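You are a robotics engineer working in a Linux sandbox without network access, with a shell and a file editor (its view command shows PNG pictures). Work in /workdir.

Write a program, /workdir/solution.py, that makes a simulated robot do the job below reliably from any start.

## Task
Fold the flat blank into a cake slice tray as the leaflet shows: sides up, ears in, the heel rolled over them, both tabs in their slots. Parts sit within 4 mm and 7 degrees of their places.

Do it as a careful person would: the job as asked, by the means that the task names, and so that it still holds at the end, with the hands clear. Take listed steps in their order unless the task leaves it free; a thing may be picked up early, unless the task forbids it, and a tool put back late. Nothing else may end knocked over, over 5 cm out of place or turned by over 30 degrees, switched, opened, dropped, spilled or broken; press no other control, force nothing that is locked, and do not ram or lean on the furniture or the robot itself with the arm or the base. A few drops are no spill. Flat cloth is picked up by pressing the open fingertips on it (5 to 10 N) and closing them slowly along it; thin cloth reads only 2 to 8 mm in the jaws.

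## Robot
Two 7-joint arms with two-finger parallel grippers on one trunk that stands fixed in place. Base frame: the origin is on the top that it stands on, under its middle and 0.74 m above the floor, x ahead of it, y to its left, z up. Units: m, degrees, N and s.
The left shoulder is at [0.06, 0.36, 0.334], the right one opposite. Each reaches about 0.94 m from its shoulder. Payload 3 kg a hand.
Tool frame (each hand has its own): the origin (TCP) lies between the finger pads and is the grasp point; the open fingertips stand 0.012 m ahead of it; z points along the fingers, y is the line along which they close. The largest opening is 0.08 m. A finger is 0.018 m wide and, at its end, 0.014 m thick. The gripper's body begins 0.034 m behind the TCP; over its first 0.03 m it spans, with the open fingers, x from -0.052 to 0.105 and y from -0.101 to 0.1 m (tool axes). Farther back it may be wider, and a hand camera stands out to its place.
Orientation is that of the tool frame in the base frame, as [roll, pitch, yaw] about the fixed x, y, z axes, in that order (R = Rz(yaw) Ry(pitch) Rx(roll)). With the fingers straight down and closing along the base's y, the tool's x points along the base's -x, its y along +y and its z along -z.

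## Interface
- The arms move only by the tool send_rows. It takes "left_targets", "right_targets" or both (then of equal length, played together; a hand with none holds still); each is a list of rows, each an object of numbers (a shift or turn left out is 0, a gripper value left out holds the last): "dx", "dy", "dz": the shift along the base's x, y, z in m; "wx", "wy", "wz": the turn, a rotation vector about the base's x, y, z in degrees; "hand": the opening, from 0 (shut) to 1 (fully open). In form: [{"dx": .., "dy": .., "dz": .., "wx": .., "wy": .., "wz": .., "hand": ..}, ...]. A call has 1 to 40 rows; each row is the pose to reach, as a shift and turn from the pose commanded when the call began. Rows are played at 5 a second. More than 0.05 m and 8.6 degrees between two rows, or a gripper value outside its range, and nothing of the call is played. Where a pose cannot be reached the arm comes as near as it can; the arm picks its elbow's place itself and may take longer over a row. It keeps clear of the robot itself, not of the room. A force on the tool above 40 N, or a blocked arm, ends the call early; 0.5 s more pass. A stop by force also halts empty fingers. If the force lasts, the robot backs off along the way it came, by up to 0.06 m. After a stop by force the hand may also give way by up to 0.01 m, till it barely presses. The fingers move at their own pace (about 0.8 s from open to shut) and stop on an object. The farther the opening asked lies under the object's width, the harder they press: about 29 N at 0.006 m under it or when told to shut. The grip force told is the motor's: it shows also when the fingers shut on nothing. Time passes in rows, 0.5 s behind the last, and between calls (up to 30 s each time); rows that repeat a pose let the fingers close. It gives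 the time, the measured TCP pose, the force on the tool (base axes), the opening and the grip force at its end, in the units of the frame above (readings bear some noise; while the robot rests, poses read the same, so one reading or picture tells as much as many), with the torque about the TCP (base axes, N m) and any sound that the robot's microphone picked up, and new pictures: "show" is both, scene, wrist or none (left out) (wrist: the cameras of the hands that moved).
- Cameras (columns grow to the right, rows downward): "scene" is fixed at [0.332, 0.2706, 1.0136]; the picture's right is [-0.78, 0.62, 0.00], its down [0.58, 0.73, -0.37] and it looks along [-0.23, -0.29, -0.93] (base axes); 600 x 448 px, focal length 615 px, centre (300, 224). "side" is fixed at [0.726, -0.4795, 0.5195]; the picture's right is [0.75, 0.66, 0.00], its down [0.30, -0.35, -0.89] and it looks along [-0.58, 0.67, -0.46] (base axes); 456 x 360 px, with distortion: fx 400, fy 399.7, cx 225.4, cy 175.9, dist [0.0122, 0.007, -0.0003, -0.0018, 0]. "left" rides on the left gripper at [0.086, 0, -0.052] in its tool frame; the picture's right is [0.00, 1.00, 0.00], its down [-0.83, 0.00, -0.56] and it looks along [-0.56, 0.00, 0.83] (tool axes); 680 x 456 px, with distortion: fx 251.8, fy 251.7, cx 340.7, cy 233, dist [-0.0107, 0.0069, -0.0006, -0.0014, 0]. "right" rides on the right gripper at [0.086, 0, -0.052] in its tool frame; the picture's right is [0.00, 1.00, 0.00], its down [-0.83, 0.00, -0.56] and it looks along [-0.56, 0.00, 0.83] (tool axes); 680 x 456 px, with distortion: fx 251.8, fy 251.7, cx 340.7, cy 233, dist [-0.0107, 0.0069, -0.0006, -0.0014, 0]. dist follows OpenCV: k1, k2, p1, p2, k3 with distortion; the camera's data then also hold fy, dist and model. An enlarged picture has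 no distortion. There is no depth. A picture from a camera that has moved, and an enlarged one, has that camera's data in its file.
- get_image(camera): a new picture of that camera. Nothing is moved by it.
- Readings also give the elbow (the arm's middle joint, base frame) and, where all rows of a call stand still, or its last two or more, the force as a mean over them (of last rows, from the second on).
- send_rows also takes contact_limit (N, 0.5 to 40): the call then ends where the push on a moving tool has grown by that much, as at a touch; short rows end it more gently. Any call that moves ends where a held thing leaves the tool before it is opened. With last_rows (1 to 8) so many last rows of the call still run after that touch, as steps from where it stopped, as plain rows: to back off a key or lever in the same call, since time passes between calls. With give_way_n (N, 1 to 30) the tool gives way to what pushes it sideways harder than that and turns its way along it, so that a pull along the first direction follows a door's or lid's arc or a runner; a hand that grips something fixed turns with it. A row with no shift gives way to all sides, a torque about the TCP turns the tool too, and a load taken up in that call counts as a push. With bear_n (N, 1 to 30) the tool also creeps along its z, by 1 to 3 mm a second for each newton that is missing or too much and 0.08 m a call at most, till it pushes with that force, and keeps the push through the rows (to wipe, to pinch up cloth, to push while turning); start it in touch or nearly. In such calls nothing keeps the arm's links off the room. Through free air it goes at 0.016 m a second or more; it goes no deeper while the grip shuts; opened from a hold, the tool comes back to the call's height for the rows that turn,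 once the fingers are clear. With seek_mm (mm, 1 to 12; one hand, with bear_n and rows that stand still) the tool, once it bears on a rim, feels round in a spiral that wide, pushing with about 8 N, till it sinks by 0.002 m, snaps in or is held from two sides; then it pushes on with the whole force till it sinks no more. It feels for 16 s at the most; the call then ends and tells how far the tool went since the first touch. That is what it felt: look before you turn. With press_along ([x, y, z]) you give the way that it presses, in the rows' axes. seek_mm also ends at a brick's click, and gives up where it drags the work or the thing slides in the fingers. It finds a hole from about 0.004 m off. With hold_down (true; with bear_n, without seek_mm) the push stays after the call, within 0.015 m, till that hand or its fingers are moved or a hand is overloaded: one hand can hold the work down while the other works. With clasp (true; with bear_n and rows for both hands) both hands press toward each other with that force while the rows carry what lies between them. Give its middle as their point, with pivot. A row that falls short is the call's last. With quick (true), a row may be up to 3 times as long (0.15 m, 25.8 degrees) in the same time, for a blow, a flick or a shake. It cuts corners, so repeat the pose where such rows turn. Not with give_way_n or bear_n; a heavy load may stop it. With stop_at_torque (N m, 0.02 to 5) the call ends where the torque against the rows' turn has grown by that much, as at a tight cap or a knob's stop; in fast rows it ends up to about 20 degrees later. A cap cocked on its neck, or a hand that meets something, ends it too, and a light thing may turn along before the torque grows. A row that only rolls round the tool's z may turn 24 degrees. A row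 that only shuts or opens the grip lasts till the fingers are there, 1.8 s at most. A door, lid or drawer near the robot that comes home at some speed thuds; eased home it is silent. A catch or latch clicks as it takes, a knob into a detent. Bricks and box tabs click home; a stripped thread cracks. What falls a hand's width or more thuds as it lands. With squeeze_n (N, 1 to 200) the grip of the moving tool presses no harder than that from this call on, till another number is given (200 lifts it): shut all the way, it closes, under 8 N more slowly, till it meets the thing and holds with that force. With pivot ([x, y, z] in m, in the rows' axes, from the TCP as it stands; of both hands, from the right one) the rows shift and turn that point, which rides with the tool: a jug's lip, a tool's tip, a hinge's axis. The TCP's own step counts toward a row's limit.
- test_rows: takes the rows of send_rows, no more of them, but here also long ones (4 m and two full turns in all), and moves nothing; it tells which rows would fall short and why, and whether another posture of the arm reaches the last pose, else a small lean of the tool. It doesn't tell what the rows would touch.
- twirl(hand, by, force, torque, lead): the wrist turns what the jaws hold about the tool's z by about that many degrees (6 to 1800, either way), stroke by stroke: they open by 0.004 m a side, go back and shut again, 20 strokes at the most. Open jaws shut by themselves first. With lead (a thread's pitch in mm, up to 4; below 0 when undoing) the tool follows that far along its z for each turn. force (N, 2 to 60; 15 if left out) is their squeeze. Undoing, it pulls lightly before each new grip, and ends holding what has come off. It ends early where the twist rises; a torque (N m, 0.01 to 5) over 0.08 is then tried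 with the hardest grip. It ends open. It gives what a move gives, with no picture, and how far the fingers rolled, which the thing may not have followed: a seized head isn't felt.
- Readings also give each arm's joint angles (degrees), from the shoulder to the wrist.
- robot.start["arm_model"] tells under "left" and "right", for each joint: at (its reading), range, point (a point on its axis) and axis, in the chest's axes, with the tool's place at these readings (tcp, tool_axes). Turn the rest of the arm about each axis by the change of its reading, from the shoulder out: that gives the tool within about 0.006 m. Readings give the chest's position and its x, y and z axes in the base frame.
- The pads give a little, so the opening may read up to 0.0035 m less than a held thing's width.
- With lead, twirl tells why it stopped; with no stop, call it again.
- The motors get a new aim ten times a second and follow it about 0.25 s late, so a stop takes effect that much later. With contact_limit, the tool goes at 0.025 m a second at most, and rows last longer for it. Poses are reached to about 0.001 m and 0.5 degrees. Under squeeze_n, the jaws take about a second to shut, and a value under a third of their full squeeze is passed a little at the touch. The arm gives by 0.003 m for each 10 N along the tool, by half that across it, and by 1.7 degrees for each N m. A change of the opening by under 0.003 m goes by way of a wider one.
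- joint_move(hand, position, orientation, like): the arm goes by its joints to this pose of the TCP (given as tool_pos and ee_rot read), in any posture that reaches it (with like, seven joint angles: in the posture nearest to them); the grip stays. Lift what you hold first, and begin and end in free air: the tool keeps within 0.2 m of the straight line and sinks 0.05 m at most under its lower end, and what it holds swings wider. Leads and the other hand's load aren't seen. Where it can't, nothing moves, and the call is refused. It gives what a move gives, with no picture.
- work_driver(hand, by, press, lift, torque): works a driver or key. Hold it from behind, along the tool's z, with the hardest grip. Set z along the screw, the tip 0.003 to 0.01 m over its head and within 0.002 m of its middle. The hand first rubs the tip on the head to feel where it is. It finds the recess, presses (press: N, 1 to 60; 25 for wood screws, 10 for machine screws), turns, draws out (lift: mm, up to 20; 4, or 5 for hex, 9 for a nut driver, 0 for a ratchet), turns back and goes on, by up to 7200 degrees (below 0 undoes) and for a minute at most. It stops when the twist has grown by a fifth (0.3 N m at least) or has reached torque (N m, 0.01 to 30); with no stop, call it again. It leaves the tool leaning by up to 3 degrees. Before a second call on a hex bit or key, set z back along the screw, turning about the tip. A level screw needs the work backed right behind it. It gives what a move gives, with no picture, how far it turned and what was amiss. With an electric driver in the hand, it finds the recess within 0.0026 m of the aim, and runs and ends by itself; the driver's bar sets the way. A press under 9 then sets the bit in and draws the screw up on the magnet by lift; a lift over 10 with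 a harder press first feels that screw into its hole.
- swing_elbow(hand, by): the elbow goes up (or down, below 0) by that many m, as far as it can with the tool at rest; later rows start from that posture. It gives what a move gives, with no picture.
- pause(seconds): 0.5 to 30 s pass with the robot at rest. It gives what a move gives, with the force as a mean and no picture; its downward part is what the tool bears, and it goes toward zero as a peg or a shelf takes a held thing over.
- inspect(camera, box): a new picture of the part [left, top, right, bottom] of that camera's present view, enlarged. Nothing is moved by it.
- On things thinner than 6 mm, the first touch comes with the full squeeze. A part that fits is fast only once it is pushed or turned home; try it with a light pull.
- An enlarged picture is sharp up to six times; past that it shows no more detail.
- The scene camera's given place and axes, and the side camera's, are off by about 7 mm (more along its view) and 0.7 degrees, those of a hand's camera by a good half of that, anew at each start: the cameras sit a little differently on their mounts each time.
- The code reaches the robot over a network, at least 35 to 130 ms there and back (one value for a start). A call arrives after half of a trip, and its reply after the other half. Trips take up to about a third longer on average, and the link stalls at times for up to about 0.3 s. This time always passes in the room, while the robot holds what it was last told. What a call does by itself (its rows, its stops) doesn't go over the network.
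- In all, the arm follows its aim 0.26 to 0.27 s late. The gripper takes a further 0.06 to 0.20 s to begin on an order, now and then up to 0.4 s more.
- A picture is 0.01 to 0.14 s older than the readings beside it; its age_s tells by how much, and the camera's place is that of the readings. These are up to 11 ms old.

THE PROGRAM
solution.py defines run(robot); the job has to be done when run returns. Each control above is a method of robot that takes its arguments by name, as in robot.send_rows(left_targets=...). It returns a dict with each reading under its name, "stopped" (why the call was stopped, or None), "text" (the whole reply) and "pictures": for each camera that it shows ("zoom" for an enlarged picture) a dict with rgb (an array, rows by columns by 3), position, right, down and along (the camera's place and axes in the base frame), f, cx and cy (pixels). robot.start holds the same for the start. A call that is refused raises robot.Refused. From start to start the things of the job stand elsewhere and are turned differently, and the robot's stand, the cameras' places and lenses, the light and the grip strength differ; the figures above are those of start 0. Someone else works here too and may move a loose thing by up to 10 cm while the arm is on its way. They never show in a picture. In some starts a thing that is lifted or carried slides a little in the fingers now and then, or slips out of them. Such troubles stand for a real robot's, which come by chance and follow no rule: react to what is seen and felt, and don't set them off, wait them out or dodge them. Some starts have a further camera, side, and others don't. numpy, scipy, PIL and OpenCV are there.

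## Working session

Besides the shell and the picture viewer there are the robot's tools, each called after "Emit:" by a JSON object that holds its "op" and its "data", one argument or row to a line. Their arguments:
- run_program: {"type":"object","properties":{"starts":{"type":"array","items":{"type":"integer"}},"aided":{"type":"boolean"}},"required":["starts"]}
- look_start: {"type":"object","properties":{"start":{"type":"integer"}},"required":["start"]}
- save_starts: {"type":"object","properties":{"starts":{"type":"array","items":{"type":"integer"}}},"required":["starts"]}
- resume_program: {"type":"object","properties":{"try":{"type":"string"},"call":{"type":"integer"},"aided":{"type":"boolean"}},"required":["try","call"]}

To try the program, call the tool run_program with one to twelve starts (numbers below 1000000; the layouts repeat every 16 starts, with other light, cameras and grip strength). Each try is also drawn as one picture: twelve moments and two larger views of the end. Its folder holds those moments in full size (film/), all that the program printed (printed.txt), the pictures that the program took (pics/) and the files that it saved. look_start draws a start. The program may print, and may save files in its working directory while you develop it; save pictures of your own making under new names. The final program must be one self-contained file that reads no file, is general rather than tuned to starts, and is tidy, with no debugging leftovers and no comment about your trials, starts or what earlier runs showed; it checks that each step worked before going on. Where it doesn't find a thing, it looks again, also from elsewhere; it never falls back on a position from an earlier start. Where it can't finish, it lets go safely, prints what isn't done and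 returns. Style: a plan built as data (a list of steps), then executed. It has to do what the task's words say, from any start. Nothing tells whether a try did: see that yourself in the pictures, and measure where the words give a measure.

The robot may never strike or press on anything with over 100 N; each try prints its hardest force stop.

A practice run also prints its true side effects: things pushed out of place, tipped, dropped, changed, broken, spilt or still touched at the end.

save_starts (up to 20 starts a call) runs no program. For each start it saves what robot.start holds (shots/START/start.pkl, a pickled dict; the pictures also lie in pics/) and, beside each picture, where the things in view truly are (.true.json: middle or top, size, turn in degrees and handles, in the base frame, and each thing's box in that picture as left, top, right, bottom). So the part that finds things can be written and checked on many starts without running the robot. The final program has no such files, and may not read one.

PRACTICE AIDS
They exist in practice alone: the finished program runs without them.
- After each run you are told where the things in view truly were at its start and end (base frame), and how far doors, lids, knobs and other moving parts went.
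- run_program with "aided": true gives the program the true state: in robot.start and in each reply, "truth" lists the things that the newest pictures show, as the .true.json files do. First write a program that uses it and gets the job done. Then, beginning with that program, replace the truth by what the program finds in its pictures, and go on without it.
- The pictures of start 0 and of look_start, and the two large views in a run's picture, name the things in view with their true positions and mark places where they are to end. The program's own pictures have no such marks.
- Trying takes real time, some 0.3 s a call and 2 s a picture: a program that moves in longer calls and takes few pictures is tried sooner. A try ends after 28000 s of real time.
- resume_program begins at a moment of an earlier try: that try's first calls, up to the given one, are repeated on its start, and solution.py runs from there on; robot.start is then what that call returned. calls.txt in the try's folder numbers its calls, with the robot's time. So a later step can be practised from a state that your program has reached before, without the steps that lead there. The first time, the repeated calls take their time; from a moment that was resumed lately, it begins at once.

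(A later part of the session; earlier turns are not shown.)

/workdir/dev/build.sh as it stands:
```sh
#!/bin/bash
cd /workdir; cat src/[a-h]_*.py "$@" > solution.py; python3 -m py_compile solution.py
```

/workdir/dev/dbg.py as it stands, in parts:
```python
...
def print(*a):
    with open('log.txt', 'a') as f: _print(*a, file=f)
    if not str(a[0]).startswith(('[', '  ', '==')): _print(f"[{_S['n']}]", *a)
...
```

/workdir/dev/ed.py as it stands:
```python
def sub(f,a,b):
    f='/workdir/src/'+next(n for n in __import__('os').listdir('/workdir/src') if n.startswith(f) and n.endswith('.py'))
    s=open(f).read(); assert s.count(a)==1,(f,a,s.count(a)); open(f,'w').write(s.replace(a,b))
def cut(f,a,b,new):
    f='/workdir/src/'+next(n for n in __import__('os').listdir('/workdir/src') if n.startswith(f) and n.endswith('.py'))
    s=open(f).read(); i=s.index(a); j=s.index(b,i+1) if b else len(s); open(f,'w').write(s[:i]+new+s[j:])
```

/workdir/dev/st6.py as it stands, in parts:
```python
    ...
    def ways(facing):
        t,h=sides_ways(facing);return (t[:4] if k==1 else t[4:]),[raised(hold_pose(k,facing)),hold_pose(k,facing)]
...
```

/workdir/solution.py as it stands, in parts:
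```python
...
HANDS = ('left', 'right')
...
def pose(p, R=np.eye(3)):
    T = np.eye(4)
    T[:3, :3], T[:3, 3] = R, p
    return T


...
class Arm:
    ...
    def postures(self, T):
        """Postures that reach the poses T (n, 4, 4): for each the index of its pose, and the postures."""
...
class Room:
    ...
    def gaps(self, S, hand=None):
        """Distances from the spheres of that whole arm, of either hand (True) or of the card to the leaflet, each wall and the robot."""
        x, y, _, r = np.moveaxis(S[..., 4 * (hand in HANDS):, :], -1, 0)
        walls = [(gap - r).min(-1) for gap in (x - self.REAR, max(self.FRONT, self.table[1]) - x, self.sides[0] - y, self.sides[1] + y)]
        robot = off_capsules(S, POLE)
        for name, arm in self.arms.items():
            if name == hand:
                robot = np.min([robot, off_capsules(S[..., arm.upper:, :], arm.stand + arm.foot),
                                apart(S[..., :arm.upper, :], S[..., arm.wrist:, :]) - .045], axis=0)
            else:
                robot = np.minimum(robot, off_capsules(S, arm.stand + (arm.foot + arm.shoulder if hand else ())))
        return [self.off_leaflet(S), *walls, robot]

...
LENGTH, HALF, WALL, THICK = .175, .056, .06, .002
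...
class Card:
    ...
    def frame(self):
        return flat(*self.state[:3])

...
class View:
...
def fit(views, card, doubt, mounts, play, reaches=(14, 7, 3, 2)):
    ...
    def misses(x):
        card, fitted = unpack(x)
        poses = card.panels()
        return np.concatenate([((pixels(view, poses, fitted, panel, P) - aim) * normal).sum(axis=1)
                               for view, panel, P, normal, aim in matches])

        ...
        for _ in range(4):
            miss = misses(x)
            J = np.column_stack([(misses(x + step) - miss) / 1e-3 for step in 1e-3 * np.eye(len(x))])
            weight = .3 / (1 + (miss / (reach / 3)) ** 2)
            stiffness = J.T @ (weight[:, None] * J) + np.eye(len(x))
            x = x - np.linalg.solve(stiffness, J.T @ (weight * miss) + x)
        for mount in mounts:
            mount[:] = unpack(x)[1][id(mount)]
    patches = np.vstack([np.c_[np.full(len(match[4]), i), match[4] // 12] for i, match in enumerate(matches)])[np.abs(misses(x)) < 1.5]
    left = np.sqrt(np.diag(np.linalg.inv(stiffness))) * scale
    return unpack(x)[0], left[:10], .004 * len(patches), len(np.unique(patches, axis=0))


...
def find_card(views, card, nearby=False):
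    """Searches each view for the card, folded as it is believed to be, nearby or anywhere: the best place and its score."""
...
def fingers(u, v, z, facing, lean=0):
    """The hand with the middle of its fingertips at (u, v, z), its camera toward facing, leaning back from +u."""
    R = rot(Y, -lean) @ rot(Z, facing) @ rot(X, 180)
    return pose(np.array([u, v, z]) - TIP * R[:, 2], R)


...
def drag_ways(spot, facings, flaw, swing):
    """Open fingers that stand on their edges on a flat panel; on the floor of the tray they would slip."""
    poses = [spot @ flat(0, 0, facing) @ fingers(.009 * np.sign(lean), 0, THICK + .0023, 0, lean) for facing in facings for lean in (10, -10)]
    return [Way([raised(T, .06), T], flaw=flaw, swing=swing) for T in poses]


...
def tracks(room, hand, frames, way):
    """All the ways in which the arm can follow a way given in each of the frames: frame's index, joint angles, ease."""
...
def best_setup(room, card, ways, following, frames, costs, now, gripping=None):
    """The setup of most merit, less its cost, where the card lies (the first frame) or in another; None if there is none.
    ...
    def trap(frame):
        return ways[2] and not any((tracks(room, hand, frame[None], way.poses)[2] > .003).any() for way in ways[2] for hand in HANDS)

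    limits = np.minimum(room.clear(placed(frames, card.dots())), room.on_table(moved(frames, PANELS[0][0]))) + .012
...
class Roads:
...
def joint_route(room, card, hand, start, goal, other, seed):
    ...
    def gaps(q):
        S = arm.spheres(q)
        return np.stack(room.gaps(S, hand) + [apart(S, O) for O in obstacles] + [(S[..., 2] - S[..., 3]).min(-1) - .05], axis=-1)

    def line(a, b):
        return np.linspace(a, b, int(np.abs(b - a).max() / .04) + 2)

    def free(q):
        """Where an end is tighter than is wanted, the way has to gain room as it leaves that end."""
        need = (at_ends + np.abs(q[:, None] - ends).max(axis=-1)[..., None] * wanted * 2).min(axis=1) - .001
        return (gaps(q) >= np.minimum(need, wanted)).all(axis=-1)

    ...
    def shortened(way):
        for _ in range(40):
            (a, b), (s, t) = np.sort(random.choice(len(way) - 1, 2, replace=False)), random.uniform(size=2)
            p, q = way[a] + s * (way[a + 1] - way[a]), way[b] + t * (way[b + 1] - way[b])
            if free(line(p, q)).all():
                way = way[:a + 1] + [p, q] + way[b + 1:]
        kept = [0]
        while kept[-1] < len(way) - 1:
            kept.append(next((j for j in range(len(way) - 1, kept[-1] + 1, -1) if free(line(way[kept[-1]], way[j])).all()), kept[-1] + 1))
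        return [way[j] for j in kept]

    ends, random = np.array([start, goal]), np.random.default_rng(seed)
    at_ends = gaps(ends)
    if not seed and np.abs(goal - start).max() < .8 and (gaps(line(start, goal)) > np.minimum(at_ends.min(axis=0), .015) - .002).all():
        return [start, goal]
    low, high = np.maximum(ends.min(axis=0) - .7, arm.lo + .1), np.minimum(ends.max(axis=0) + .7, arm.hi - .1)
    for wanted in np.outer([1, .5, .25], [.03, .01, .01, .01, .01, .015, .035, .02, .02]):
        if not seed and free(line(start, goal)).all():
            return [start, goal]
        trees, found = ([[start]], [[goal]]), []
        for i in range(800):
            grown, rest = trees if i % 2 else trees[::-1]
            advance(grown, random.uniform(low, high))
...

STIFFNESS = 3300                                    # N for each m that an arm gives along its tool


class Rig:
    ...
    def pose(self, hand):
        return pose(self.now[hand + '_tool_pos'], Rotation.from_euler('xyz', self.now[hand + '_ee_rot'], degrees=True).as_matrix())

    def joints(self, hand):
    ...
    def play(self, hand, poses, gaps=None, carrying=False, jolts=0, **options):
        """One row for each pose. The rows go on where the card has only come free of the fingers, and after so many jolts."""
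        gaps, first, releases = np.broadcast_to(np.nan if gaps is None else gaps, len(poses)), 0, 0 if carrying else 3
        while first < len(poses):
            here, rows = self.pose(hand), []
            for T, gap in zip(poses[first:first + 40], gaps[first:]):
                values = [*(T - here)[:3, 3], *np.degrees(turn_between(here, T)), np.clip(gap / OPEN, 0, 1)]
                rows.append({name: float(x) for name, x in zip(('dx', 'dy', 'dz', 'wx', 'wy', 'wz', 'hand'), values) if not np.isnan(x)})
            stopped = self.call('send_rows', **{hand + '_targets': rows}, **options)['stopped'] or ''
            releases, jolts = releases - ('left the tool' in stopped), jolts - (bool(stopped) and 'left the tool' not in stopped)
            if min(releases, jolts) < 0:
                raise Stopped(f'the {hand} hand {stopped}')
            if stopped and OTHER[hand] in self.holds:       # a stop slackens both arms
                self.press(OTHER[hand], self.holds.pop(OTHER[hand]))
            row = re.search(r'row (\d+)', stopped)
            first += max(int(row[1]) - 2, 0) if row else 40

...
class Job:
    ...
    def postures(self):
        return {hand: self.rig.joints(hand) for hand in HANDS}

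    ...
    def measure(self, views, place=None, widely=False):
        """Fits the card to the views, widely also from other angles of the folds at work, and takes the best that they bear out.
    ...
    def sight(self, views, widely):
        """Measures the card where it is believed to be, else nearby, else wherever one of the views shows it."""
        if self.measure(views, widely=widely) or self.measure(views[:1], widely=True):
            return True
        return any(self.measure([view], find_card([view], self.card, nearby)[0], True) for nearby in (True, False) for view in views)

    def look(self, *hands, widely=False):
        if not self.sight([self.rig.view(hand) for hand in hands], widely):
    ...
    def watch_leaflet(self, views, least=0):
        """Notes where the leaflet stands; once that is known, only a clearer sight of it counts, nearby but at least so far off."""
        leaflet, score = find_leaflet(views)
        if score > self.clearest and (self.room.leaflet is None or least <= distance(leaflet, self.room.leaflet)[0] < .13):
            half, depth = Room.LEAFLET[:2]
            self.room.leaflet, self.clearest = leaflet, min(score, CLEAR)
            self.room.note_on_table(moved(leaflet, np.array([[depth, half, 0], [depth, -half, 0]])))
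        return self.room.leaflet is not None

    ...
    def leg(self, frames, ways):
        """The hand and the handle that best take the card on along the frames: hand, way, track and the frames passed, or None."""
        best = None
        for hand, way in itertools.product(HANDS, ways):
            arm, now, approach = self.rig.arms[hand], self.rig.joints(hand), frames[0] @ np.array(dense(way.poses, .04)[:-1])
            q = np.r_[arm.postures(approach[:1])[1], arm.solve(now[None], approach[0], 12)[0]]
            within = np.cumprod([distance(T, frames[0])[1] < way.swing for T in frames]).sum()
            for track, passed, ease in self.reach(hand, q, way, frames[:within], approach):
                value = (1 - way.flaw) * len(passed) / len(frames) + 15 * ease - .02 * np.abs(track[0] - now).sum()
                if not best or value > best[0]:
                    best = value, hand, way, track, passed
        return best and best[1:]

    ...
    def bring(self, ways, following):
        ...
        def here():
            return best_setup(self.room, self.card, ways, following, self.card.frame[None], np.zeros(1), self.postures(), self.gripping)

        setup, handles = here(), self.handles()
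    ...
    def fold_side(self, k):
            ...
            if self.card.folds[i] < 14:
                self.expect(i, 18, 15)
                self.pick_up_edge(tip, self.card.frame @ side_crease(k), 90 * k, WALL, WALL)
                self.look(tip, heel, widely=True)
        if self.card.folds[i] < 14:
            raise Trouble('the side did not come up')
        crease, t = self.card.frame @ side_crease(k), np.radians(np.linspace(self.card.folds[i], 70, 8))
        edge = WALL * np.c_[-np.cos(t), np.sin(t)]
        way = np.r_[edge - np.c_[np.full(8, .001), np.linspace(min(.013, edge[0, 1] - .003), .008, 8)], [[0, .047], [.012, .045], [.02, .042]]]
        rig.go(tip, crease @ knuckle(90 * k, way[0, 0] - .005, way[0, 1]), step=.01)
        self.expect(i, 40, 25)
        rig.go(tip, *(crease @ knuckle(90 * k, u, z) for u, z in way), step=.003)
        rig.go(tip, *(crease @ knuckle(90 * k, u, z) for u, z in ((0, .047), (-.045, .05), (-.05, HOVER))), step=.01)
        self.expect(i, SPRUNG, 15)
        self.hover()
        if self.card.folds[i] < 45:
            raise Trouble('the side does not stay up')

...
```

```bash
cd /workdir && python3 - <<'E'
import sys,glob; sys.path.insert(0,'dev')
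from ed import *
sub('b', '''        """Distances from the spheres of that whole arm, of either hand (True) or of the card to the leaflet, each wall and the robot."""''',
 '''        """Distances to the leaflet, each wall and the robot from the spheres of that arm, of a hand alone (True) or of the card."""''')
sub('b', """        walls = [(gap - r).min(-1) for gap in (x - self.REAR, max(self.FRONT, self.table[1]) - x, self.sides[0] - y, self.sides[1] + y)]
""", """        front, (left, right) = max(self.FRONT, self.table[1]), self.sides
        walls = [(gap - r).min(-1) for gap in (x - self.REAR, front - x, left - y, right + y)]
""")
sub('b', '''"""Distances to the leaflet, each wall and the robot from the spheres of that arm, of a hand alone (True) or of the card."""''',
 '''"""Distances to the leaflet, each wall and the robot from the spheres of that arm, a hand alone (True) or the card."""''')
sub('d', """    patches = np.vstack([np.c_[np.full(len(match[4]), i), match[4] // 12] for i, match in enumerate(matches)])[np.abs(misses(x)) < 1.5]
""", """    patches = np.vstack([np.c_[np.full(len(aim), i), aim // 12] for i, (*_, aim) in enumerate(matches)])
    patches = patches[np.abs(misses(x)) < 1.5]
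""")
sub('e', """fingers(.009 * np.sign(lean), 0, THICK + .0023, 0, lean) for facing in facings for lean in (10, -10)]""",
"""fingers(.009 * np.sign(lean), 0, THICK + .0023, 0, lean)
             for facing in facings for lean in (10, -10)]""")
sub('f', """        return ways[2] and not any((tracks(room, hand, frame[None], way.poses)[2] > .003).any() for way in ways[2] for hand in HANDS)
""", """        eases = (tracks(room, hand, frame[None], way.poses)[2] for way in ways[2] for hand in HANDS)
        return ways[2] and not any((ease > .003).any() for ease in eases)
""")
sub('f', """            kept.append(next((j for j in range(len(way) - 1, kept[-1] + 1, -1) if free(line(way[kept[-1]], way[j])).all()), kept[-1] + 1))
""", """            i = kept[-1]
            kept.append(next((j for j in range(len(way) - 1, i + 1, -1) if free(line(way[i], way[j])).all()), i + 1))
""")
sub('f', """    if not seed and np.abs(goal - start).max() < .8 and (gaps(line(start, goal)) > np.minimum(at_ends.min(axis=0), .015) - .002).all():
""", """    short = np.abs(goal - start).max() < .8
    if not seed and short and (gaps(line(start, goal)) > np.minimum(at_ends.min(axis=0), .015) - .002).all():
""")
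sub('g', """        return pose(self.now[hand + '_tool_pos'], Rotation.from_euler('xyz', self.now[hand + '_ee_rot'], degrees=True).as_matrix())
""", """        turn = Rotation.from_euler('xyz', self.now[hand + '_ee_rot'], degrees=True)
        return pose(self.now[hand + '_tool_pos'], turn.as_matrix())
""")
sub('g', """zip(('dx', 'dy', 'dz', 'wx', 'wy', 'wz', 'hand'), values)""", "zip(ROW, values)")
sub('g', """gives along its tool
""", """gives along its tool
ROW = ('dx', 'dy', 'dz', 'wx', 'wy', 'wz', 'hand')
""")
sub('h', """        return any(self.measure([view], find_card([view], self.card, nearby)[0], True) for nearby in (True, False) for view in views)
""", """        return any(self.measure([view], find_card([view], self.card, nearby)[0], True)
                   for nearby in (True, False) for view in views)
""")
sub('h', '''"""Notes where the leaflet stands; once that is known, only a clearer sight of it counts, nearby but at least so far off."""''',
 '''"""Notes where the leaflet stands; once that is known, only a clearer sight counts, nearby but at least so far off."""''')
sub('h', '''"""The hand and the handle that best take the card on along the frames: hand, way, track and the frames passed, or None."""''',
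 '''"""The hand and the handle that best take the card on along the frames: hand, way, track, frames passed; or None."""''')
sub('h', """            return best_setup(self.room, self.card, ways, following, self.card.frame[None], np.zeros(1), self.postures(), self.gripping)
""", """            frames = self.card.frame[None]
            return best_setup(self.room, self.card, ways, following, frames, np.zeros(1), self.postures(), self.gripping)
""")
sub('h', """        way = np.r_[edge - np.c_[np.full(8, .001), np.linspace(min(.013, edge[0, 1] - .003), .008, 8)], [[0, .047], [.012, .045], [.02, .042]]]
""", """        under_edge = edge - np.c_[np.full(8, .001), np.linspace(min(.013, edge[0, 1] - .003), .008, 8)]
        way = np.r_[under_edge, [[0, .047], [.012, .045], [.02, .042]]]
""")
fs=sorted(glob.glob('src/[a-h]_*.py'))
for i,f in enumerate(fs):
    s=open(f).read().strip('\n')+'\n'
    open(f,'w').write(('\n\n' if i else '')+s)
E
dev/build.sh; awk 'length>130{print FILENAME": "FNR": "length": "$0}' src/*.py; grep -n -B3 "^# -----" solution.py | cut -c1-80 | head -50; python3 -c "import solution; print(len(solution.PLAN))"; grep -n -i -E "truth|start[0-9 ]|trial|debug|open\(|TODO" solution.py; tar czf dev/keep/src_084.tgz src
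```

```text
38-    """A move could not be begun."""
39-
40-
41:# ---------------------------------------------------------------- poses
--
103-    return way
104-
105-
106:# ---------------------------------------------------------------- the arms 
--
296-        return np.min(self.gaps(S, hand), axis=0)
297-
298-
299:# ---------------------------------------------------------------- the card
--
384-        return np.c_[P, np.minimum(P[:, 2], .04) / 5]
385-
386-
387:# ---------------------------------------------------------------- seeing
--
576-    return flat(*place), score
577-
578-
579:# ---------------------------------------------------------------- where the
--
694-EARS_WAYS, HEEL_WAYS = (([TIP_WAY], [way(facing) for facing in (90, -90)], [
695-
696-
697:# ---------------------------------------------------------------- planning
--
912-    raise NoWay(f'the {hand} arm has no free way', (hand, goal))
913-
914-
915:# ---------------------------------------------------------------- the robot
--
1075-        raise NoWay(f'the {hand} arm does not get to its posture', (hand, g
1076-
1077-
1078:# ---------------------------------------------------------------- the job
12
856:    """Postures from start to goal between which the arm can go straight, clear of the room, the card and the other arm."""
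1471:        setup, start = self.setup, self.card.frame @ self.setup.way.poses[0]
1479:        start = crease @ knuckle(facing, -width - .005, .075)
```

Emit:
{"op": "run_program", "data": {
  "starts": [1000,1001,1002,1003,1004,1005,1006,1007,1008,1009,1010,1011],
  "aided": false
}}

```text
start 1000: the program ran to its end; ended at 553 s after 266 calls; force stops 0; side effects: none; picture: runs/084_start1000/film.png
truly, at the start (base frame, m): cake slice blank middle [0.183, 0.033, 0.001], turned 24.0 degrees; cake slice blank inner wall middle [0.257, -0.131, 0.001], turned to -0.0 degrees (shut 90.0, open 0.0); cake slice blank wall top middle [0.245, -0.104, 0.001], turned to -0.0 degrees (shut 90.0, open 0.0); cake slice blank right ear middle [0.306, -0.019, 0.001], turned to -0.0 degrees (shut 107.0, open 0.0); cake slice blank heel wall middle [0.231, -0.074, 0.001], turned to -0.0 degrees (shut 90.0, open 0.0)
truly, at the end (base frame, m): cake slice blank middle [0.26, -0.206, 0.001], turned -158.0 degrees
truly, parts that move: cake slice blank inner wall turns from 90 (shut) to 0 (open) degrees: -0 at the start, -0 to 99.6 on the way, 92.1 at the end; cake slice blank wall top turns from 90 (shut) to 0 (open) degrees: -0 at the start, -0 to 103 on the way, 87.1 at the end; cake slice blank right ear turns from 107 (shut) to 0 (open) degrees: -0 at the start, -0 to 106.9 on the way, 106.9 at the end; cake slice blank heel wall turns from 90 (shut) to 0 (open) degrees: -0 at the start, -0.1 to 90.7 on the way, 90.1 at the end; cake slice blank right side turns from 90 (shut) to 0 (open) degrees: -0 at the start, -0 to 117 on the way, 87.7 at the end; cake slice blank left side turns from 90 (shut) to 0 (open) degrees: -0 at the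 start, -0 to 118.1 on the way, 88.1 at the end; cake slice blank left ear turns from 107 (shut) to 0 (open) degrees: -0 at the start, -0 to 107.1 on the way, 106.9 at the end
the tray is folded

start 1001: the program ran to its end; ended at 484 s after 261 calls; force stops 0; side effects: none; picture: runs/084_start1001/film.png
truly, at the start (base frame, m): cake slice blank middle [0.228, -0.094, 0.001], turned 35.0 degrees; leaflet middle [0.492, -0.094, 0.133], turned -97.0 degrees; cake slice blank inner wall middle [0.331, -0.242, 0.001], turned to -0.0 degrees (shut 90.0, open 0.0); cake slice blank wall top middle [0.314, -0.217, 0.001], turned to -0.0 degrees (shut 90.0, open 0.0); cake slice blank right ear middle [0.359, -0.123, 0.001], turned to -0.0 degrees (shut 107.0, open 0.0); cake slice blank heel wall middle [0.295, -0.19, 0.001], turned to -0.0 degrees (shut 90.0, open 0.0); cake slice blank left ear middle [0.21, -0.226, 0.001], turned to -0.0 degrees (shut 107.0, open 0.0); cake slice blank right side middle [0.27, -0.052, 0.001], turned to -0.0 degrees (shut 90.0, open 0.0); letter k block middle [0.07, -0.48, 0.012], turned -82.0 degrees; leaflet middle [0.489, -0.81, 0.133], turned -90.0 degrees
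truly, at the end (base frame, m): cake slice blank middle [0.351, 0.155, 0.001], turned -41.0 degrees
truly, parts that move: cake slice blank inner wall turns from 90 (shut) to 0 (open) degrees: -0 at the start, -0 to 107.4 on the way, 92.6 at the end; cake slice blank wall top turns from 90 (shut) to 0 (open) degrees: -0 at the start, -0 to 101.9 on the way, 86.7 at the end; cake slice blank right ear turns from 107 (shut) to 0 (open) degrees: -0 at the start, -0 to 107.1 on the way, 106.9 at the end; cake slice blank heel wall turns from 90 (shut) to 0 (open) degrees: -0 at the start, -0.1 to 91 on the way, 90.4 at the end; cake slice blank left ear turns from 107 (shut) to 0 (open) degrees: -0 at the start, -0 to 107.5 on the way, 107 at the end; cake slice blank right side turns from 90 (shut) to 0 (open) degrees: -0 at the start, -0 to 118 on the way, 86.9 at the end; cake slice blank left side turns from 90 (shut) to 0 (open) degrees: -0 at the start, -0 to 118.5 on the way, 87.9 at the end
the tray is folded

start 1002: the program ran to its end; ended at 605 s after 273 calls; force stops 0; side effects: none; picture: runs/084_start1002/film.png
truly, at the start (base frame, m): cake slice blank middle [0.233, 0.068, 0.001], turned -151.0 degrees; letter k block middle [0.23, 0.58, 0.012], turned 98.0 degrees; letter b block middle [0.22, 0.65, 0.012], turned 84.0 degrees; letter y block middle [0.15, 0.59, 0.012], turned -87.0 degrees; cake slice blank left side middle [0.289, 0.086, 0.001], turned to -0.0 degrees (shut 90.0, open 0.0); cake slice blank left ear middle [0.266, 0.197, 0.001], turned to -0.0 degrees (shut 107.0, open 0.0)
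truly, at the end (base frame, m): cake slice blank middle [0.28, 0.21, 0.001], turned -21.0 degrees
truly, parts that move: cake slice blank left side turns from 90 (shut) to 0 (open) degrees: -0 at the start, -0 to 118 on the way, 87.8 at the end; cake slice blank left ear turns from 107 (shut) to 0 (open) degrees: -0 at the start, -0 to 107.2 on the way, 106.9 at the end; cake slice blank heel wall turns from 90 (shut) to 0 (open) degrees: -0 at the start, -0.2 to 90.9 on the way, 90.2 at the end; cake slice blank wall top turns from 90 (shut) to 0 (open) degrees: -0 at the start, -0 to 102.7 on the way, 87.3 at the end; cake slice blank inner wall turns from 90 (shut) to 0 (open) degrees: -0 at the start, -0 to 107 on the way, 92.5 at the end; cake slice blank right side turns from 90 (shut) to 0 (open) degrees: -0 at the start, -0 to 118.4 on the way, 88.4 at the end; cake slice blank right ear turns from 107 (shut) to 0 (open) degrees: -0 at the start, -0 to 107.4 on the way, 106.9 at the end
the tray is folded

start 1003: the program ran to its end; ended at 585 s after 293 calls; force stops 0; side effects: none; picture: runs/084_start1003/film.png
truly, at the start (base frame, m): cake slice blank middle [0.197, 0.027, 0.001], turned -52.0 degrees; leaflet middle [0.476, -0.068, 0.133], turned -90.0 degrees; cake slice blank right side middle [0.241, -0.012, 0.001], turned to -0.0 degrees (shut 90.0, open 0.0); cake slice blank right ear middle [0.175, -0.104, 0.001], turned to -0.0 degrees (shut 107.0, open 0.0)
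truly, at the end (base frame, m): cake slice blank middle [0.3, 0.151, 0.001], turned 1.0 degrees
truly, parts that move: cake slice blank right side turns from 90 (shut) to 0 (open) degrees: -0 at the start, -0 to 116.7 on the way, 87.9 at the end; cake slice blank right ear turns from 107 (shut) to 0 (open) degrees: -0 at the start, -0 to 107.1 on the way, 106.9 at the end; cake slice blank left side turns from 90 (shut) to 0 (open) degrees: -0 at the start, -0 to 120.1 on the way, 87.6 at the end; cake slice blank heel wall turns from 90 (shut) to 0 (open) degrees: -0 at the start, -0.3 to 90.7 on the way, 90.2 at the end; cake slice blank left ear turns from 107 (shut) to 0 (open) degrees: -0 at the start, -0 to 107 on the way, 106.9 at the end; cake slice blank wall top turns from 90 (shut) to 0 (open) degrees: -0 at the start, -0 to 103.2 on the way, 87.3 at the end; cake slice blank inner wall turns from 90 (shut) to 0 (open) degrees: -0 at the start, -0 to 105.3 on the way, 92.5 at the end
the tray is folded

start 1004: the program ran to its end; ended at 493 s after 248 calls; force stops 0; side effects: none; picture: runs/084_start1004/film.png
truly, at the start (base frame, m): cake slice blank middle [0.219, 0.007, 0.001], turned -60.0 degrees; leaflet middle [0.525, -0.004, 0.133], turned -90.0 degrees; cake slice blank right side middle [0.257, -0.038, 0.001], turned to -0.0 degrees (shut 90.0, open 0.0); cake slice blank right ear middle [0.179, -0.12, 0.001], turned to -0.0 degrees (shut 107.0, open 0.0); cake slice blank left side middle [0.2, 0.062, 0.001], turned to -0.0 degrees (shut 90.0, open 0.0)
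truly, at the end (base frame, m): cake slice blank middle [0.357, 0.017, 0.001], turned 1.0 degrees
truly, parts that move: cake slice blank right side turns from 90 (shut) to 0 (open) degrees: -0 at the start, -0 to 116.9 on the way, 87 at the end; cake slice blank right ear turns from 107 (shut) to 0 (open) degrees: -0 at the start, -0 to 107 on the way, 106.9 at the end; cake slice blank left side turns from 90 (shut) to 0 (open) degrees: -0 at the start, -0 to 117 on the way, 88.3 at the end; cake slice blank heel wall turns from 90 (shut) to 0 (open) degrees: -0 at the start, -0.1 to 90.9 on the way, 90.4 at the end; cake slice blank left ear turns from 107 (shut) to 0 (open) degrees: -0 at the start, -0 to 107.5 on the way, 107 at the end; cake slice blank wall top turns from 90 (shut) to 0 (open) degrees: -0 at the start, -0 to 103 on the way, 86.8 at the end; cake slice blank inner wall turns from 90 (shut) to 0 (open) degrees: -0 at the start, -0 to 104.6 on the way, 92.5 at the end
the tray is folded

start 1005: the program ran to its end; ended at 534 s after 289 calls; force stops 0; side effects: none; picture: runs/084_start1005/film.png
truly, at the start (base frame, m): cake slice blank middle [0.249, -0.129, 0.001], turned 172.0 degrees; leaflet middle [0.484, -0.117, 0.133], turned -89.0 degrees; cake slice blank left ear middle [0.352, -0.044, 0.001], turned to -0.0 degrees (shut 107.0, open 0.0); cake slice blank wall top middle [0.27, 0.02, 0.001], turned to -0.0 degrees (shut 90.0, open 0.0); cake slice blank left side middle [0.304, -0.147, 0.001], turned to -0.0 degrees (shut 90.0, open 0.0); cake slice blank heel wall middle [0.266, -0.012, 0.001], turned to -0.0 degrees (shut 90.0, open 0.0); cake slice blank inner wall middle [0.275, 0.05,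 0.001], turned to -0.0 degrees (shut 90.0, open 0.0); letter y block middle [0.15, -0.49, 0.012], turned 93.0 degrees; leaflet middle [0.489, -0.81, 0.133], turned -90.0 degrees; cake slice blank right ear middle [0.173, -0.019, 0.001], turned to -0.0 degrees (shut 107.0, open 0.0); cake slice blank right side middle [0.19, -0.131, 0.001], turned to -0.0 degrees (shut 90.0, open 0.0); keeper plate middle [0.275, -0.81, 0.017], turned -90.0 degrees; keeper rest middle [0.275, -0.81, 0.007], turned -90.0 degrees
truly, at the end (base frame, m): cake slice blank middle [0.351, 0.158, 0.001], turned -39.0 degrees
truly, parts that move: cake slice blank left ear turns from 107 (shut) to 0 (open) degrees: -0 at the start, -0 to 107 on the way, 106.9 at the end; cake slice blank wall top turns from 90 (shut) to 0 (open) degrees: -0 at the start, -0 to 103.1 on the way, 87.4 at the end; cake slice blank left side turns from 90 (shut) to 0 (open) degrees: -0 at the start, -0 to 119 on the way, 87.4 at the end; cake slice blank heel wall turns from 90 (shut) to 0 (open) degrees: -0 at the start, -0.1 to 90.6 on the way, 90.2 at the end; cake slice blank inner wall turns from 90 (shut) to 0 (open) degrees: -0 at the start, -0 to 101.3 on the way, 92.5 at the end; cake slice blank right ear turns from 107 (shut) to 0 (open) degrees: -0 at the start, -0 to 107 on the way, 106.9 at the end; cake slice blank right side turns from 90 (shut) to 0 (open) degrees: -0 at the start, -0 to 118.3 on the way, 88.2 at the end
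the tray is folded

start 1006: the program ran to its end; ended at 644 s after 343 calls; force stops 0; side effects: none; picture: runs/084_start1006/film.png
truly, at the start (base frame, m): cake slice blank middle [0.076, -0.194, 0.001], turned 124.0 degrees; leaflet middle [0.409, 0.026, 0.133], turned -81.0 degrees; letter y block middle [0.1, -0.54, 0.012], turned 93.0 degrees; letter e block middle [0.11, -0.61, 0.012], turned -80.0 degrees; leaflet middle [0.439, -0.86, 0.133], turned -90.0 degrees; cake slice blank left ear middle [0.208, -0.213, 0.001], turned to -0.0 degrees (shut 107.0, open 0.0)
truly, at the end (base frame, m): cake slice blank middle [0.278, -0.207, 0.001], turned -159.0 degrees
truly, parts that move: cake slice blank left ear turns from 107 (shut) to 0 (open) degrees: -0 at the start, -2.4 to 107.4 on the way, 107 at the end; cake slice blank inner wall turns from 90 (shut) to 0 (open) degrees: -0 at the start, -0.1 to 101.5 on the way, 92.6 at the end; cake slice blank wall top turns from 90 (shut) to 0 (open) degrees: -0 at the start, -0 to 104 on the way, 87 at the end; cake slice blank heel wall turns from 90 (shut) to 0 (open) degrees: -0 at the start, -0.1 to 90.8 on the way, 90.3 at the end; cake slice blank right ear turns from 107 (shut) to 0 (open) degrees: -0 at the start, -0 to 107 on the way, 106.9 at the end; cake slice blank left side turns from 90 (shut) to 0 (open) degrees: -0 at the start, -0 to 117.5 on the way, 88.5 at the end; cake slice blank right side turns from 90 (shut) to 0 (open) degrees: -0 at the start, -0 to 118.1 on the way, 87.1 at the end
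the tray is folded

start 1007: the program ran to its end; ended at 590 s after 271 calls; force stops 0; side effects: none; picture: runs/084_start1007/film.png
truly, at the start (base frame, m): cake slice blank middle [0.191, 0.053, 0.001], turned -26.0 degrees
truly, at the end (base frame, m): cake slice blank middle [0.259, -0.205, 0.001], turned -159.0 degrees
truly, parts that move: cake slice blank right side turns from 90 (shut) to 0 (open) degrees: -0 at the start, -0 to 116.1 on the way, 87.9 at the end; cake slice blank right ear turns from 107 (shut) to 0 (open) degrees: -0 at the start, -0 to 107.4 on the way, 106.9 at the end; cake slice blank left side turns from 90 (shut) to 0 (open) degrees: -0 at the start, -0 to 118.8 on the way, 88 at the end; cake slice blank heel wall turns from 90 (shut) to 0 (open) degrees: -0 at the start, -0.1 to 91 on the way, 90.1 at the end; cake slice blank wall top turns from 90 (shut) to 0 (open) degrees: -0 at the start, -0 to 103.1 on the way, 87 at the end; cake slice blank inner wall turns from 90 (shut) to 0 (open) degrees: -0 at the start, -0 to 106.3 on the way, 92.3 at the end; cake slice blank left ear turns from 107 (shut) to 0 (open) degrees: -0 at the start, -0 to 107.4 on the way, 106.9 at the end
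the tray is folded

start 1008: the program ran to its end; ended at 592 s after 284 calls; force stops 0; side effects: none; picture: runs/084_start1008/film.png
truly, at the start (base frame, m): cake slice blank middle [0.193, 0.028, 0.001], turned -153.0 degrees; letter k block middle [0.23, 0.48, 0.012], turned 98.0 degrees; letter b block middle [0.22, 0.55, 0.012], turned 84.0 degrees
truly, at the end (base frame, m): cake slice blank middle [0.259, 0.211, 0.001], turned -20.0 degrees
truly, parts that move: cake slice blank left side turns from 90 (shut) to 0 (open) degrees: -0 at the start, -0 to 119.2 on the way, 86.1 at the end; cake slice blank left ear turns from 107 (shut) to 0 (open) degrees: -0 at the start, -0 to 107.7 on the way, 106.9 at the end; cake slice blank heel wall turns from 90 (shut) to 0 (open) degrees: -0 at the start, -0.1 to 91.6 on the way, 90.6 at the end; cake slice blank right side turns from 90 (shut) to 0 (open) degrees: -0 at the start, -0 to 118.2 on the way, 86.3 at the end; cake slice blank wall top turns from 90 (shut) to 0 (open) degrees: -0 at the start, -0 to 103.5 on the way, 86.6 at the end; cake slice blank inner wall turns from 90 (shut) to 0 (open) degrees: -0 at the start, -0 to 106 on the way, 92.7 at the end; cake slice blank right ear turns from 107 (shut) to 0 (open) degrees: -0 at the start, -0 to 109.1 on the way, 106.9 at the end
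the tray is folded

start 1009: the program ran to its end; ended at 574 s after 292 calls; force stops 0; side effects: none; picture: runs/084_start1009/film.png
truly, at the start (base frame, m): cake slice blank middle [0.17, -0.008, 0.001], turned 9.0 degrees; leaflet middle [0.437, 0.021, 0.133], turned -75.0 degrees; cake slice blank inner wall middle [0.198, -0.186, 0.001], turned to -0.0 degrees (shut 90.0, open 0.0); cake slice blank right side middle [0.226, 0.011, 0.001], turned to -0.0 degrees (shut 90.0, open 0.0); cake slice blank right ear middle [0.275, -0.091, 0.001], turned to -0.0 degrees (shut 107.0, open 0.0); cake slice blank wall top middle [0.193, -0.156, 0.001], turned to -0.0 degrees (shut 90.0, open 0.0); cake slice blank heel wall middle [0.188, -0.124, 0.001], turned to -0.0 degrees (shut 90.0, open 0.0)
truly, at the end (base frame, m): cake slice blank middle [0.268, -0.171, 0.001], turned -171.0 degrees
truly, parts that move: cake slice blank inner wall turns from 90 (shut) to 0 (open) degrees: -0 at the start, -0 to 99.7 on the way, 92.5 at the end; cake slice blank right side turns from 90 (shut) to 0 (open) degrees: -0 at the start, -0 to 118.9 on the way, 87.7 at the end; cake slice blank right ear turns from 107 (shut) to 0 (open) degrees: -0 at the start, -0 to 107 on the way, 106.9 at the end; cake slice blank wall top turns from 90 (shut) to 0 (open) degrees: -0 at the start, -0 to 101.9 on the way, 87.4 at the end; cake slice blank heel wall turns from 90 (shut) to 0 (open) degrees: -0 at the start, -0.1 to 90.7 on the way, 90.2 at the end; cake slice blank left side turns from 90 (shut) to 0 (open) degrees: -0 at the start, -0 to 118.8 on the way, 87.8 at the end; cake slice blank left ear turns from 107 (shut) to 0 (open) degrees: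 -0 at the start, -0 to 107 on the way, 106.9 at the end
the tray is folded

start 1010: the program ran to its end; ended at 478 s after 204 calls; force stops 0; side effects: none; picture: runs/084_start1010/film.png
truly, at the start (base frame, m): cake slice blank middle [0.086, -0.157, 0.001], turned -87.0 degrees; leaflet middle [0.376, -0.102, 0.133], turned -85.0 degrees
truly, at the end (base frame, m): cake slice blank middle [0.204, 0.23, 0.001], turned 176.0 degrees; cake slice blank left ear middle [0.289, 0.326, 0.025], turned to 0.1 degrees (shut 107.0, open 0.0); cake slice blank right side middle [0.145, 0.224, 0.001], turned to 0.0 degrees (shut 90.0, open 0.0); cake slice blank left side middle [0.248, 0.221, 0.026], turned to 56.4 degrees (shut 90.0, open 0.0); cake slice blank heel wall middle [0.212, 0.347, 0.001], turned to 0.0 degrees (shut 90.0, open 0.0); cake slice blank wall top middle [0.214, 0.38, 0.001], turned to 0.7 degrees (shut 90.0, open 0.0); cake slice blank inner wall middle [0.217, 0.41, 0.001], turned to -0.0 degrees (shut 90.0, open 0.0); cake slice blank right ear middle [0.12, 0.334, 0.001], turned to 0.1 degrees (shut 107.0, open 0.0); leaflet middle [0.376, -0.102, 0.133], turned -85.0 degrees
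truly, parts that move: cake slice blank right side turns from 90 (shut) to 0 (open) degrees: -0 at the start, -0 to 0.1 on the way, 0 at the end; cake slice blank left side turns from 90 (shut) to 0 (open) degrees: -0 at the start, -0 to 118.3 on the way, 56.4 at the end; cake slice blank heel wall turns from 90 (shut) to 0 (open) degrees: -0 at the start, -0 to -0 on the way, 0 at the end; cake slice blank left ear turns from 107 (shut) to 0 (open) degrees: -0 at the start, -0 to 0.1 on the way, 0.1 at the end; cake slice blank right ear turns from 107 (shut) to 0 (open) degrees: -0 at the start, -0 to 0.1 on the way, 0.1 at the end; cake slice blank wall top turns from 90 (shut) to 0 (open) degrees: -0 at the start, -0 to 0.8 on the way, 0.7 at the end; cake slice blank inner wall turns from 90 (shut) to 0 (open) degrees: -0 at the start, -0 to -0 on the way, -0 at the end
fold the right side up: the card is not where the hands expect it
fold the right side up: no hand can move the card from where it lies
fold the right side up: no hand can move the card from where it lies
fold the right side up: no hand can move the card from where it lies
fold the right side up: no hand can move the card from where it lies
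not done: fold the right side up; turn the left ear in; turn the right ear in; raise the heel wall; roll the heel over the ears; press the tabs into their slots; take the hands off; see that the tray holds; put the arms away

start 1011: the program ran to its end; ended at 621 s after 313 calls; force stops 0; side effects: none; picture: runs/084_start1011/film.png
truly, at the start (base frame, m): cake slice blank middle [0.17, -0.032, 0.001], turned 68.0 degrees; leaflet middle [0.505, 0.01, 0.133], turned -89.0 degrees; cake slice blank right ear middle [0.295, 0.016, 0.001], turned to -0.0 degrees (shut 107.0, open 0.0); leaflet middle [0.489, -0.81, 0.133], turned -90.0 degrees; cake slice blank inner wall middle [0.338, -0.099, 0.001], turned to -0.0 degrees (shut 90.0, open 0.0); cake slice blank wall top middle [0.31, -0.087, 0.001], turned to -0.0 degrees (shut 90.0, open 0.0)
truly, at the end (base frame, m): cake slice blank middle [0.3, -0.156, 0.001], turned -179.0 degrees
truly, parts that move: cake slice blank right ear turns from 107 (shut) to 0 (open) degrees: -0 at the start, -0 to 107.3 on the way, 106.9 at the end; cake slice blank inner wall turns from 90 (shut) to 0 (open) degrees: -0 at the start, -0 to 106 on the way, 92.1 at the end; cake slice blank wall top turns from 90 (shut) to 0 (open) degrees: -0 at the start, -0 to 106 on the way, 87.2 at the end; cake slice blank left side turns from 90 (shut) to 0 (open) degrees: -0 at the start, -0 to 118 on the way, 87.6 at the end; cake slice blank heel wall turns from 90 (shut) to 0 (open) degrees: -0 at the start, -0.1 to 91 on the way, 90.2 at the end; cake slice blank left ear turns from 107 (shut) to 0 (open) degrees: -0 at the start, -0 to 107.3 on the way, 106.9 at the end; cake slice blank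 right side turns from 90 (shut) to 0 (open) degrees: -0 at the start, -0 to 118.5 on the way, 87.8 at the end
the tray is folded
```

```bash
cd /workdir && cp solution.py dev/keep/solution_084.py && ls runs/084_start1010 runs/084_start1010/film && cat runs/084_start1010/printed.txt && cut -c1-170 runs/084_start1010/calls.txt | sed -n 60,210p
```

```text
runs/084_start1010:
calls.txt
film
film.png
pics
printed.txt
solution.py

runs/084_start1010/film:
00_0s.png
01_18s.png
02_36s.png
03_81s.png
04_108s.png
05_147s.png
06_184s.png
07_218s.png
08_289s.png
09_368s.png
10_434s.png
11_478s.png
fold the right side up: the card is not where the hands expect it
fold the right side up: no hand can move the card from where it lies
fold the right side up: no hand can move the card from where it lies
fold the right side up: no hand can move the card from where it lies
fold the right side up: no hand can move the card from where it lies
not done: fold the right side up; turn the left ear in; turn the right ear in; raise the heel wall; roll the heel over the ears; press the tabs into their slots; take the hands off; see that the tray holds; put the arms away
60 150.0 s joint_move
61 151.9 s joint_move
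62 155.0 s joint_move
63 157.1 s joint_move
64 159.3 s joint_move
65 160.3 s joint_move
66 164.0 s joint_move
67 165.9 s joint_move
68 167.2 s joint_move
69 168.9 s joint_move
70 169.1 s get_image
71 169.3 s get_image
72 170.8 s send_rows
73 171.7 s send_rows
74 172.6 s send_rows
75 173.4 s send_rows
76 174.8 s send_rows
77 175.0 s get_image
78 175.2 s get_image
79 176.2 s send_rows
80 177.5 s send_rows
81 178.9 s send_rows
82 179.8 s send_rows
83 180.7 s send_rows
84 181.5 s send_rows
85 182.4 s send_rows
86 184.3 s send_rows
87 186.2 s send_rows
88 191.2 s send_rows
89 196.4 s send_rows
90 197.9 s send_rows
91 199.2 s send_rows
92 199.3 s get_image
93 199.5 s get_image
94 202.4 s send_rows
95 210.8 s send_rows
96 214.1 s send_rows
97 215.0 s send_rows
98 216.1 s send_rows
99 216.9 s send_rows
100 217.1 s get_image
101 217.2 s get_image
102 218.3 s get_image
103 218.5 s get_image
104 242.2 s joint_move
105 243.5 s joint_move
106 245.2 s joint_move
107 246.9 s joint_move
108 248.3 s send_rows
109 250.2 s joint_move
110 250.4 s get_image
111 252.0 s send_rows
112 252.9 s send_rows
113 253.7 s send_rows
114 258.4 s send_rows
115 259.3 s send_rows
116 260.9 s send_rows
117 261.1 s get_image
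118 261.7 s get_image
119 263.6 s send_rows
120 264.4 s send_rows
121 265.3 s send_rows
122 266.2 s send_rows
123 267.1 s send_rows
124 268.0 s send_rows
125 272.0 s send_rows
126 272.9 s send_rows
127 274.2 s send_rows
128 274.4 s get_image
129 277.3 s joint_move
130 278.5 s joint_move
131 279.9 s joint_move
132 282.3 s joint_move
133 284.6 s joint_move
134 289.3 s joint_move
135 291.5 s joint_move
136 292.6 s joint_move
137 292.8 s get_image
138 294.4 s send_rows
139 295.3 s send_rows
140 296.1 s send_rows
141 297.0 s send_rows
142 297.9 s send_rows
143 306.4 s send_rows
144 307.3 s send_rows
145 308.2 s send_rows
146 309.6 s send_rows
147 309.8 s get_image
148 312.8 s joint_move
149 315.1 s joint_move
150 315.2 s get_image
151 316.8 s send_rows
152 317.7 s send_rows
153 318.6 s send_rows
154 319.4 s send_rows
155 320.3 s send_rows
156 321.2 s send_rows
157 329.9 s send_rows
158 336.5 s send_rows
159 337.4 s send_rows
160 340.6 s send_rows
161 340.7 s get_image
162 344.1 s joint_move
163 346.0 s joint_move
164 347.8 s joint_move
165 349.5 s joint_move
166 352.3 s joint_move
167 355.4 s joint_move
168 355.5 s get_image
169 357.1 s send_rows
170 358.0 s send_rows
171 358.9 s send_rows
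172 359.8 s send_rows
173 368.4 s send_rows
174 372.9 s send_rows
175 373.8 s send_rows
176 374.6 s send_rows
177 376.1 s send_rows
178 376.3 s get_image
179 378.5 s joint_move
180 381.8 s joint_move
181 398.4 s joint_move
182 400.7 s joint_move
183 402.1 s joint_move
184 404.0 s joint_move
185 405.0 s joint_move
186 405.2 s get_image
187 405.4 s get_image
188 408.5 s send_rows
189 408.6 s get_image
190 408.8 s get_image
191 410.1 s get_image
192 410.2 s get_image
193 434.5 s get_image
194 434.6 s get_image
195 435.8 s get_image
196 435.9 s get_image
197 456.8 s get_image
198 457.0 s get_image
199 458.1 s get_image
200 458.2 s get_image
201 476.9 s get_image
202 477.1 s get_image
203 478.1 s get_image
204 478.3 s get_image
```

View /workdir/runs/084_start1010/film.png

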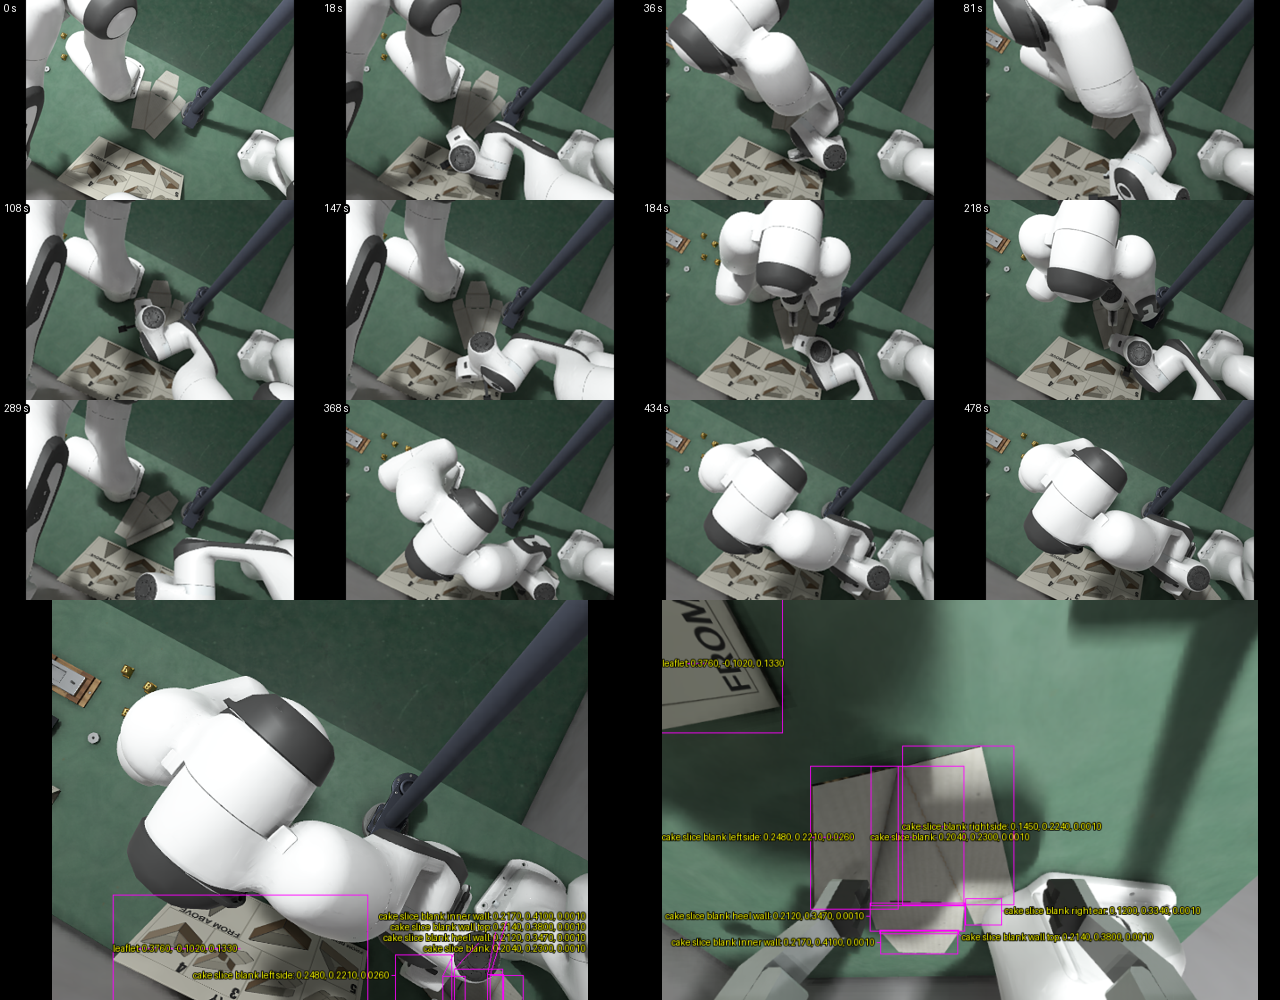

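```bash
cd /workdir && dev/build.sh dev/dbg.py && cat dev/l.sh dev/c.sh dev/xp.sh; ls dev
```

```text
#!/bin/bash
# l.sh RUN: the log without the moves
grep -v "^  \[\|^   true\|^   mounts" /workdir/runs/$1*/log.txt | grep -v " fit " | cut -c1-${2:-170}
c () 
{ 
    grep -v "^   true" runs/$1/log.txt | awk -v a=$2 -v b=$3 '{match($0,/\[[0-9]+\]/); n=substr($0,RSTART+1,RLENGTH-2)+0; if(n>=a&&n<=b)print}' | cut -c1-${4:-175}
}
cd /workdir; c "$@"
#!/bin/bash
# xp.sh RUN STATECALL X.py: experiment(job) from a saved state, with the readings of the resumed call
cd /workdir; f=$(ls runs/$1*/state_$(printf %03d $2).txt | head -1)
printf "\n_CODE = '%s'\ndef run(robot):\n    job, at = _resume(robot, _CODE); job.rig.now.update({k: v for k, v in robot.start.items() if k != 'pictures'}); _S['ang'] = 1; _S['n'] = ${4:-$2}; experiment(job)\n" "$(cat $f)" > /tmp/res.py
dev/build.sh dev/dbg.py $3 /tmp/res.py; echo $f
arm.py
base.py
blind.py
build.sh
c.sh
creep.py
dbg.py
dry.py
e1.py
e10.py
e11.py
e12.py
e13.py
e14.py
e15.py
e16.py
e17.py
e2.py
e20.py
e21.py
e22.py
e23.py
e3.py
e4.py
e5.py
e6.py
e7.py
e8.py
e9.py
ed.py
errs.py
geo.py
keep
kick.py
kin.py
l.sh
lib.py
m.py
mk.sh
model12.py
once.py
ov.py
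p.sh
pa.py
pn.py
probe.py
rect.py
res.sh
sim.py
sol_062.py
srv.py
st1.py
st2.py
st3.py
st4.py
st5.py
st6.py
st7.py
st8.py
st9.py
study.py
top.py
twice.py
v.py
w.py
x.py
x1.py
x2.py
x3.py
x4.py
x5.py
x6.py
xp.sh
```

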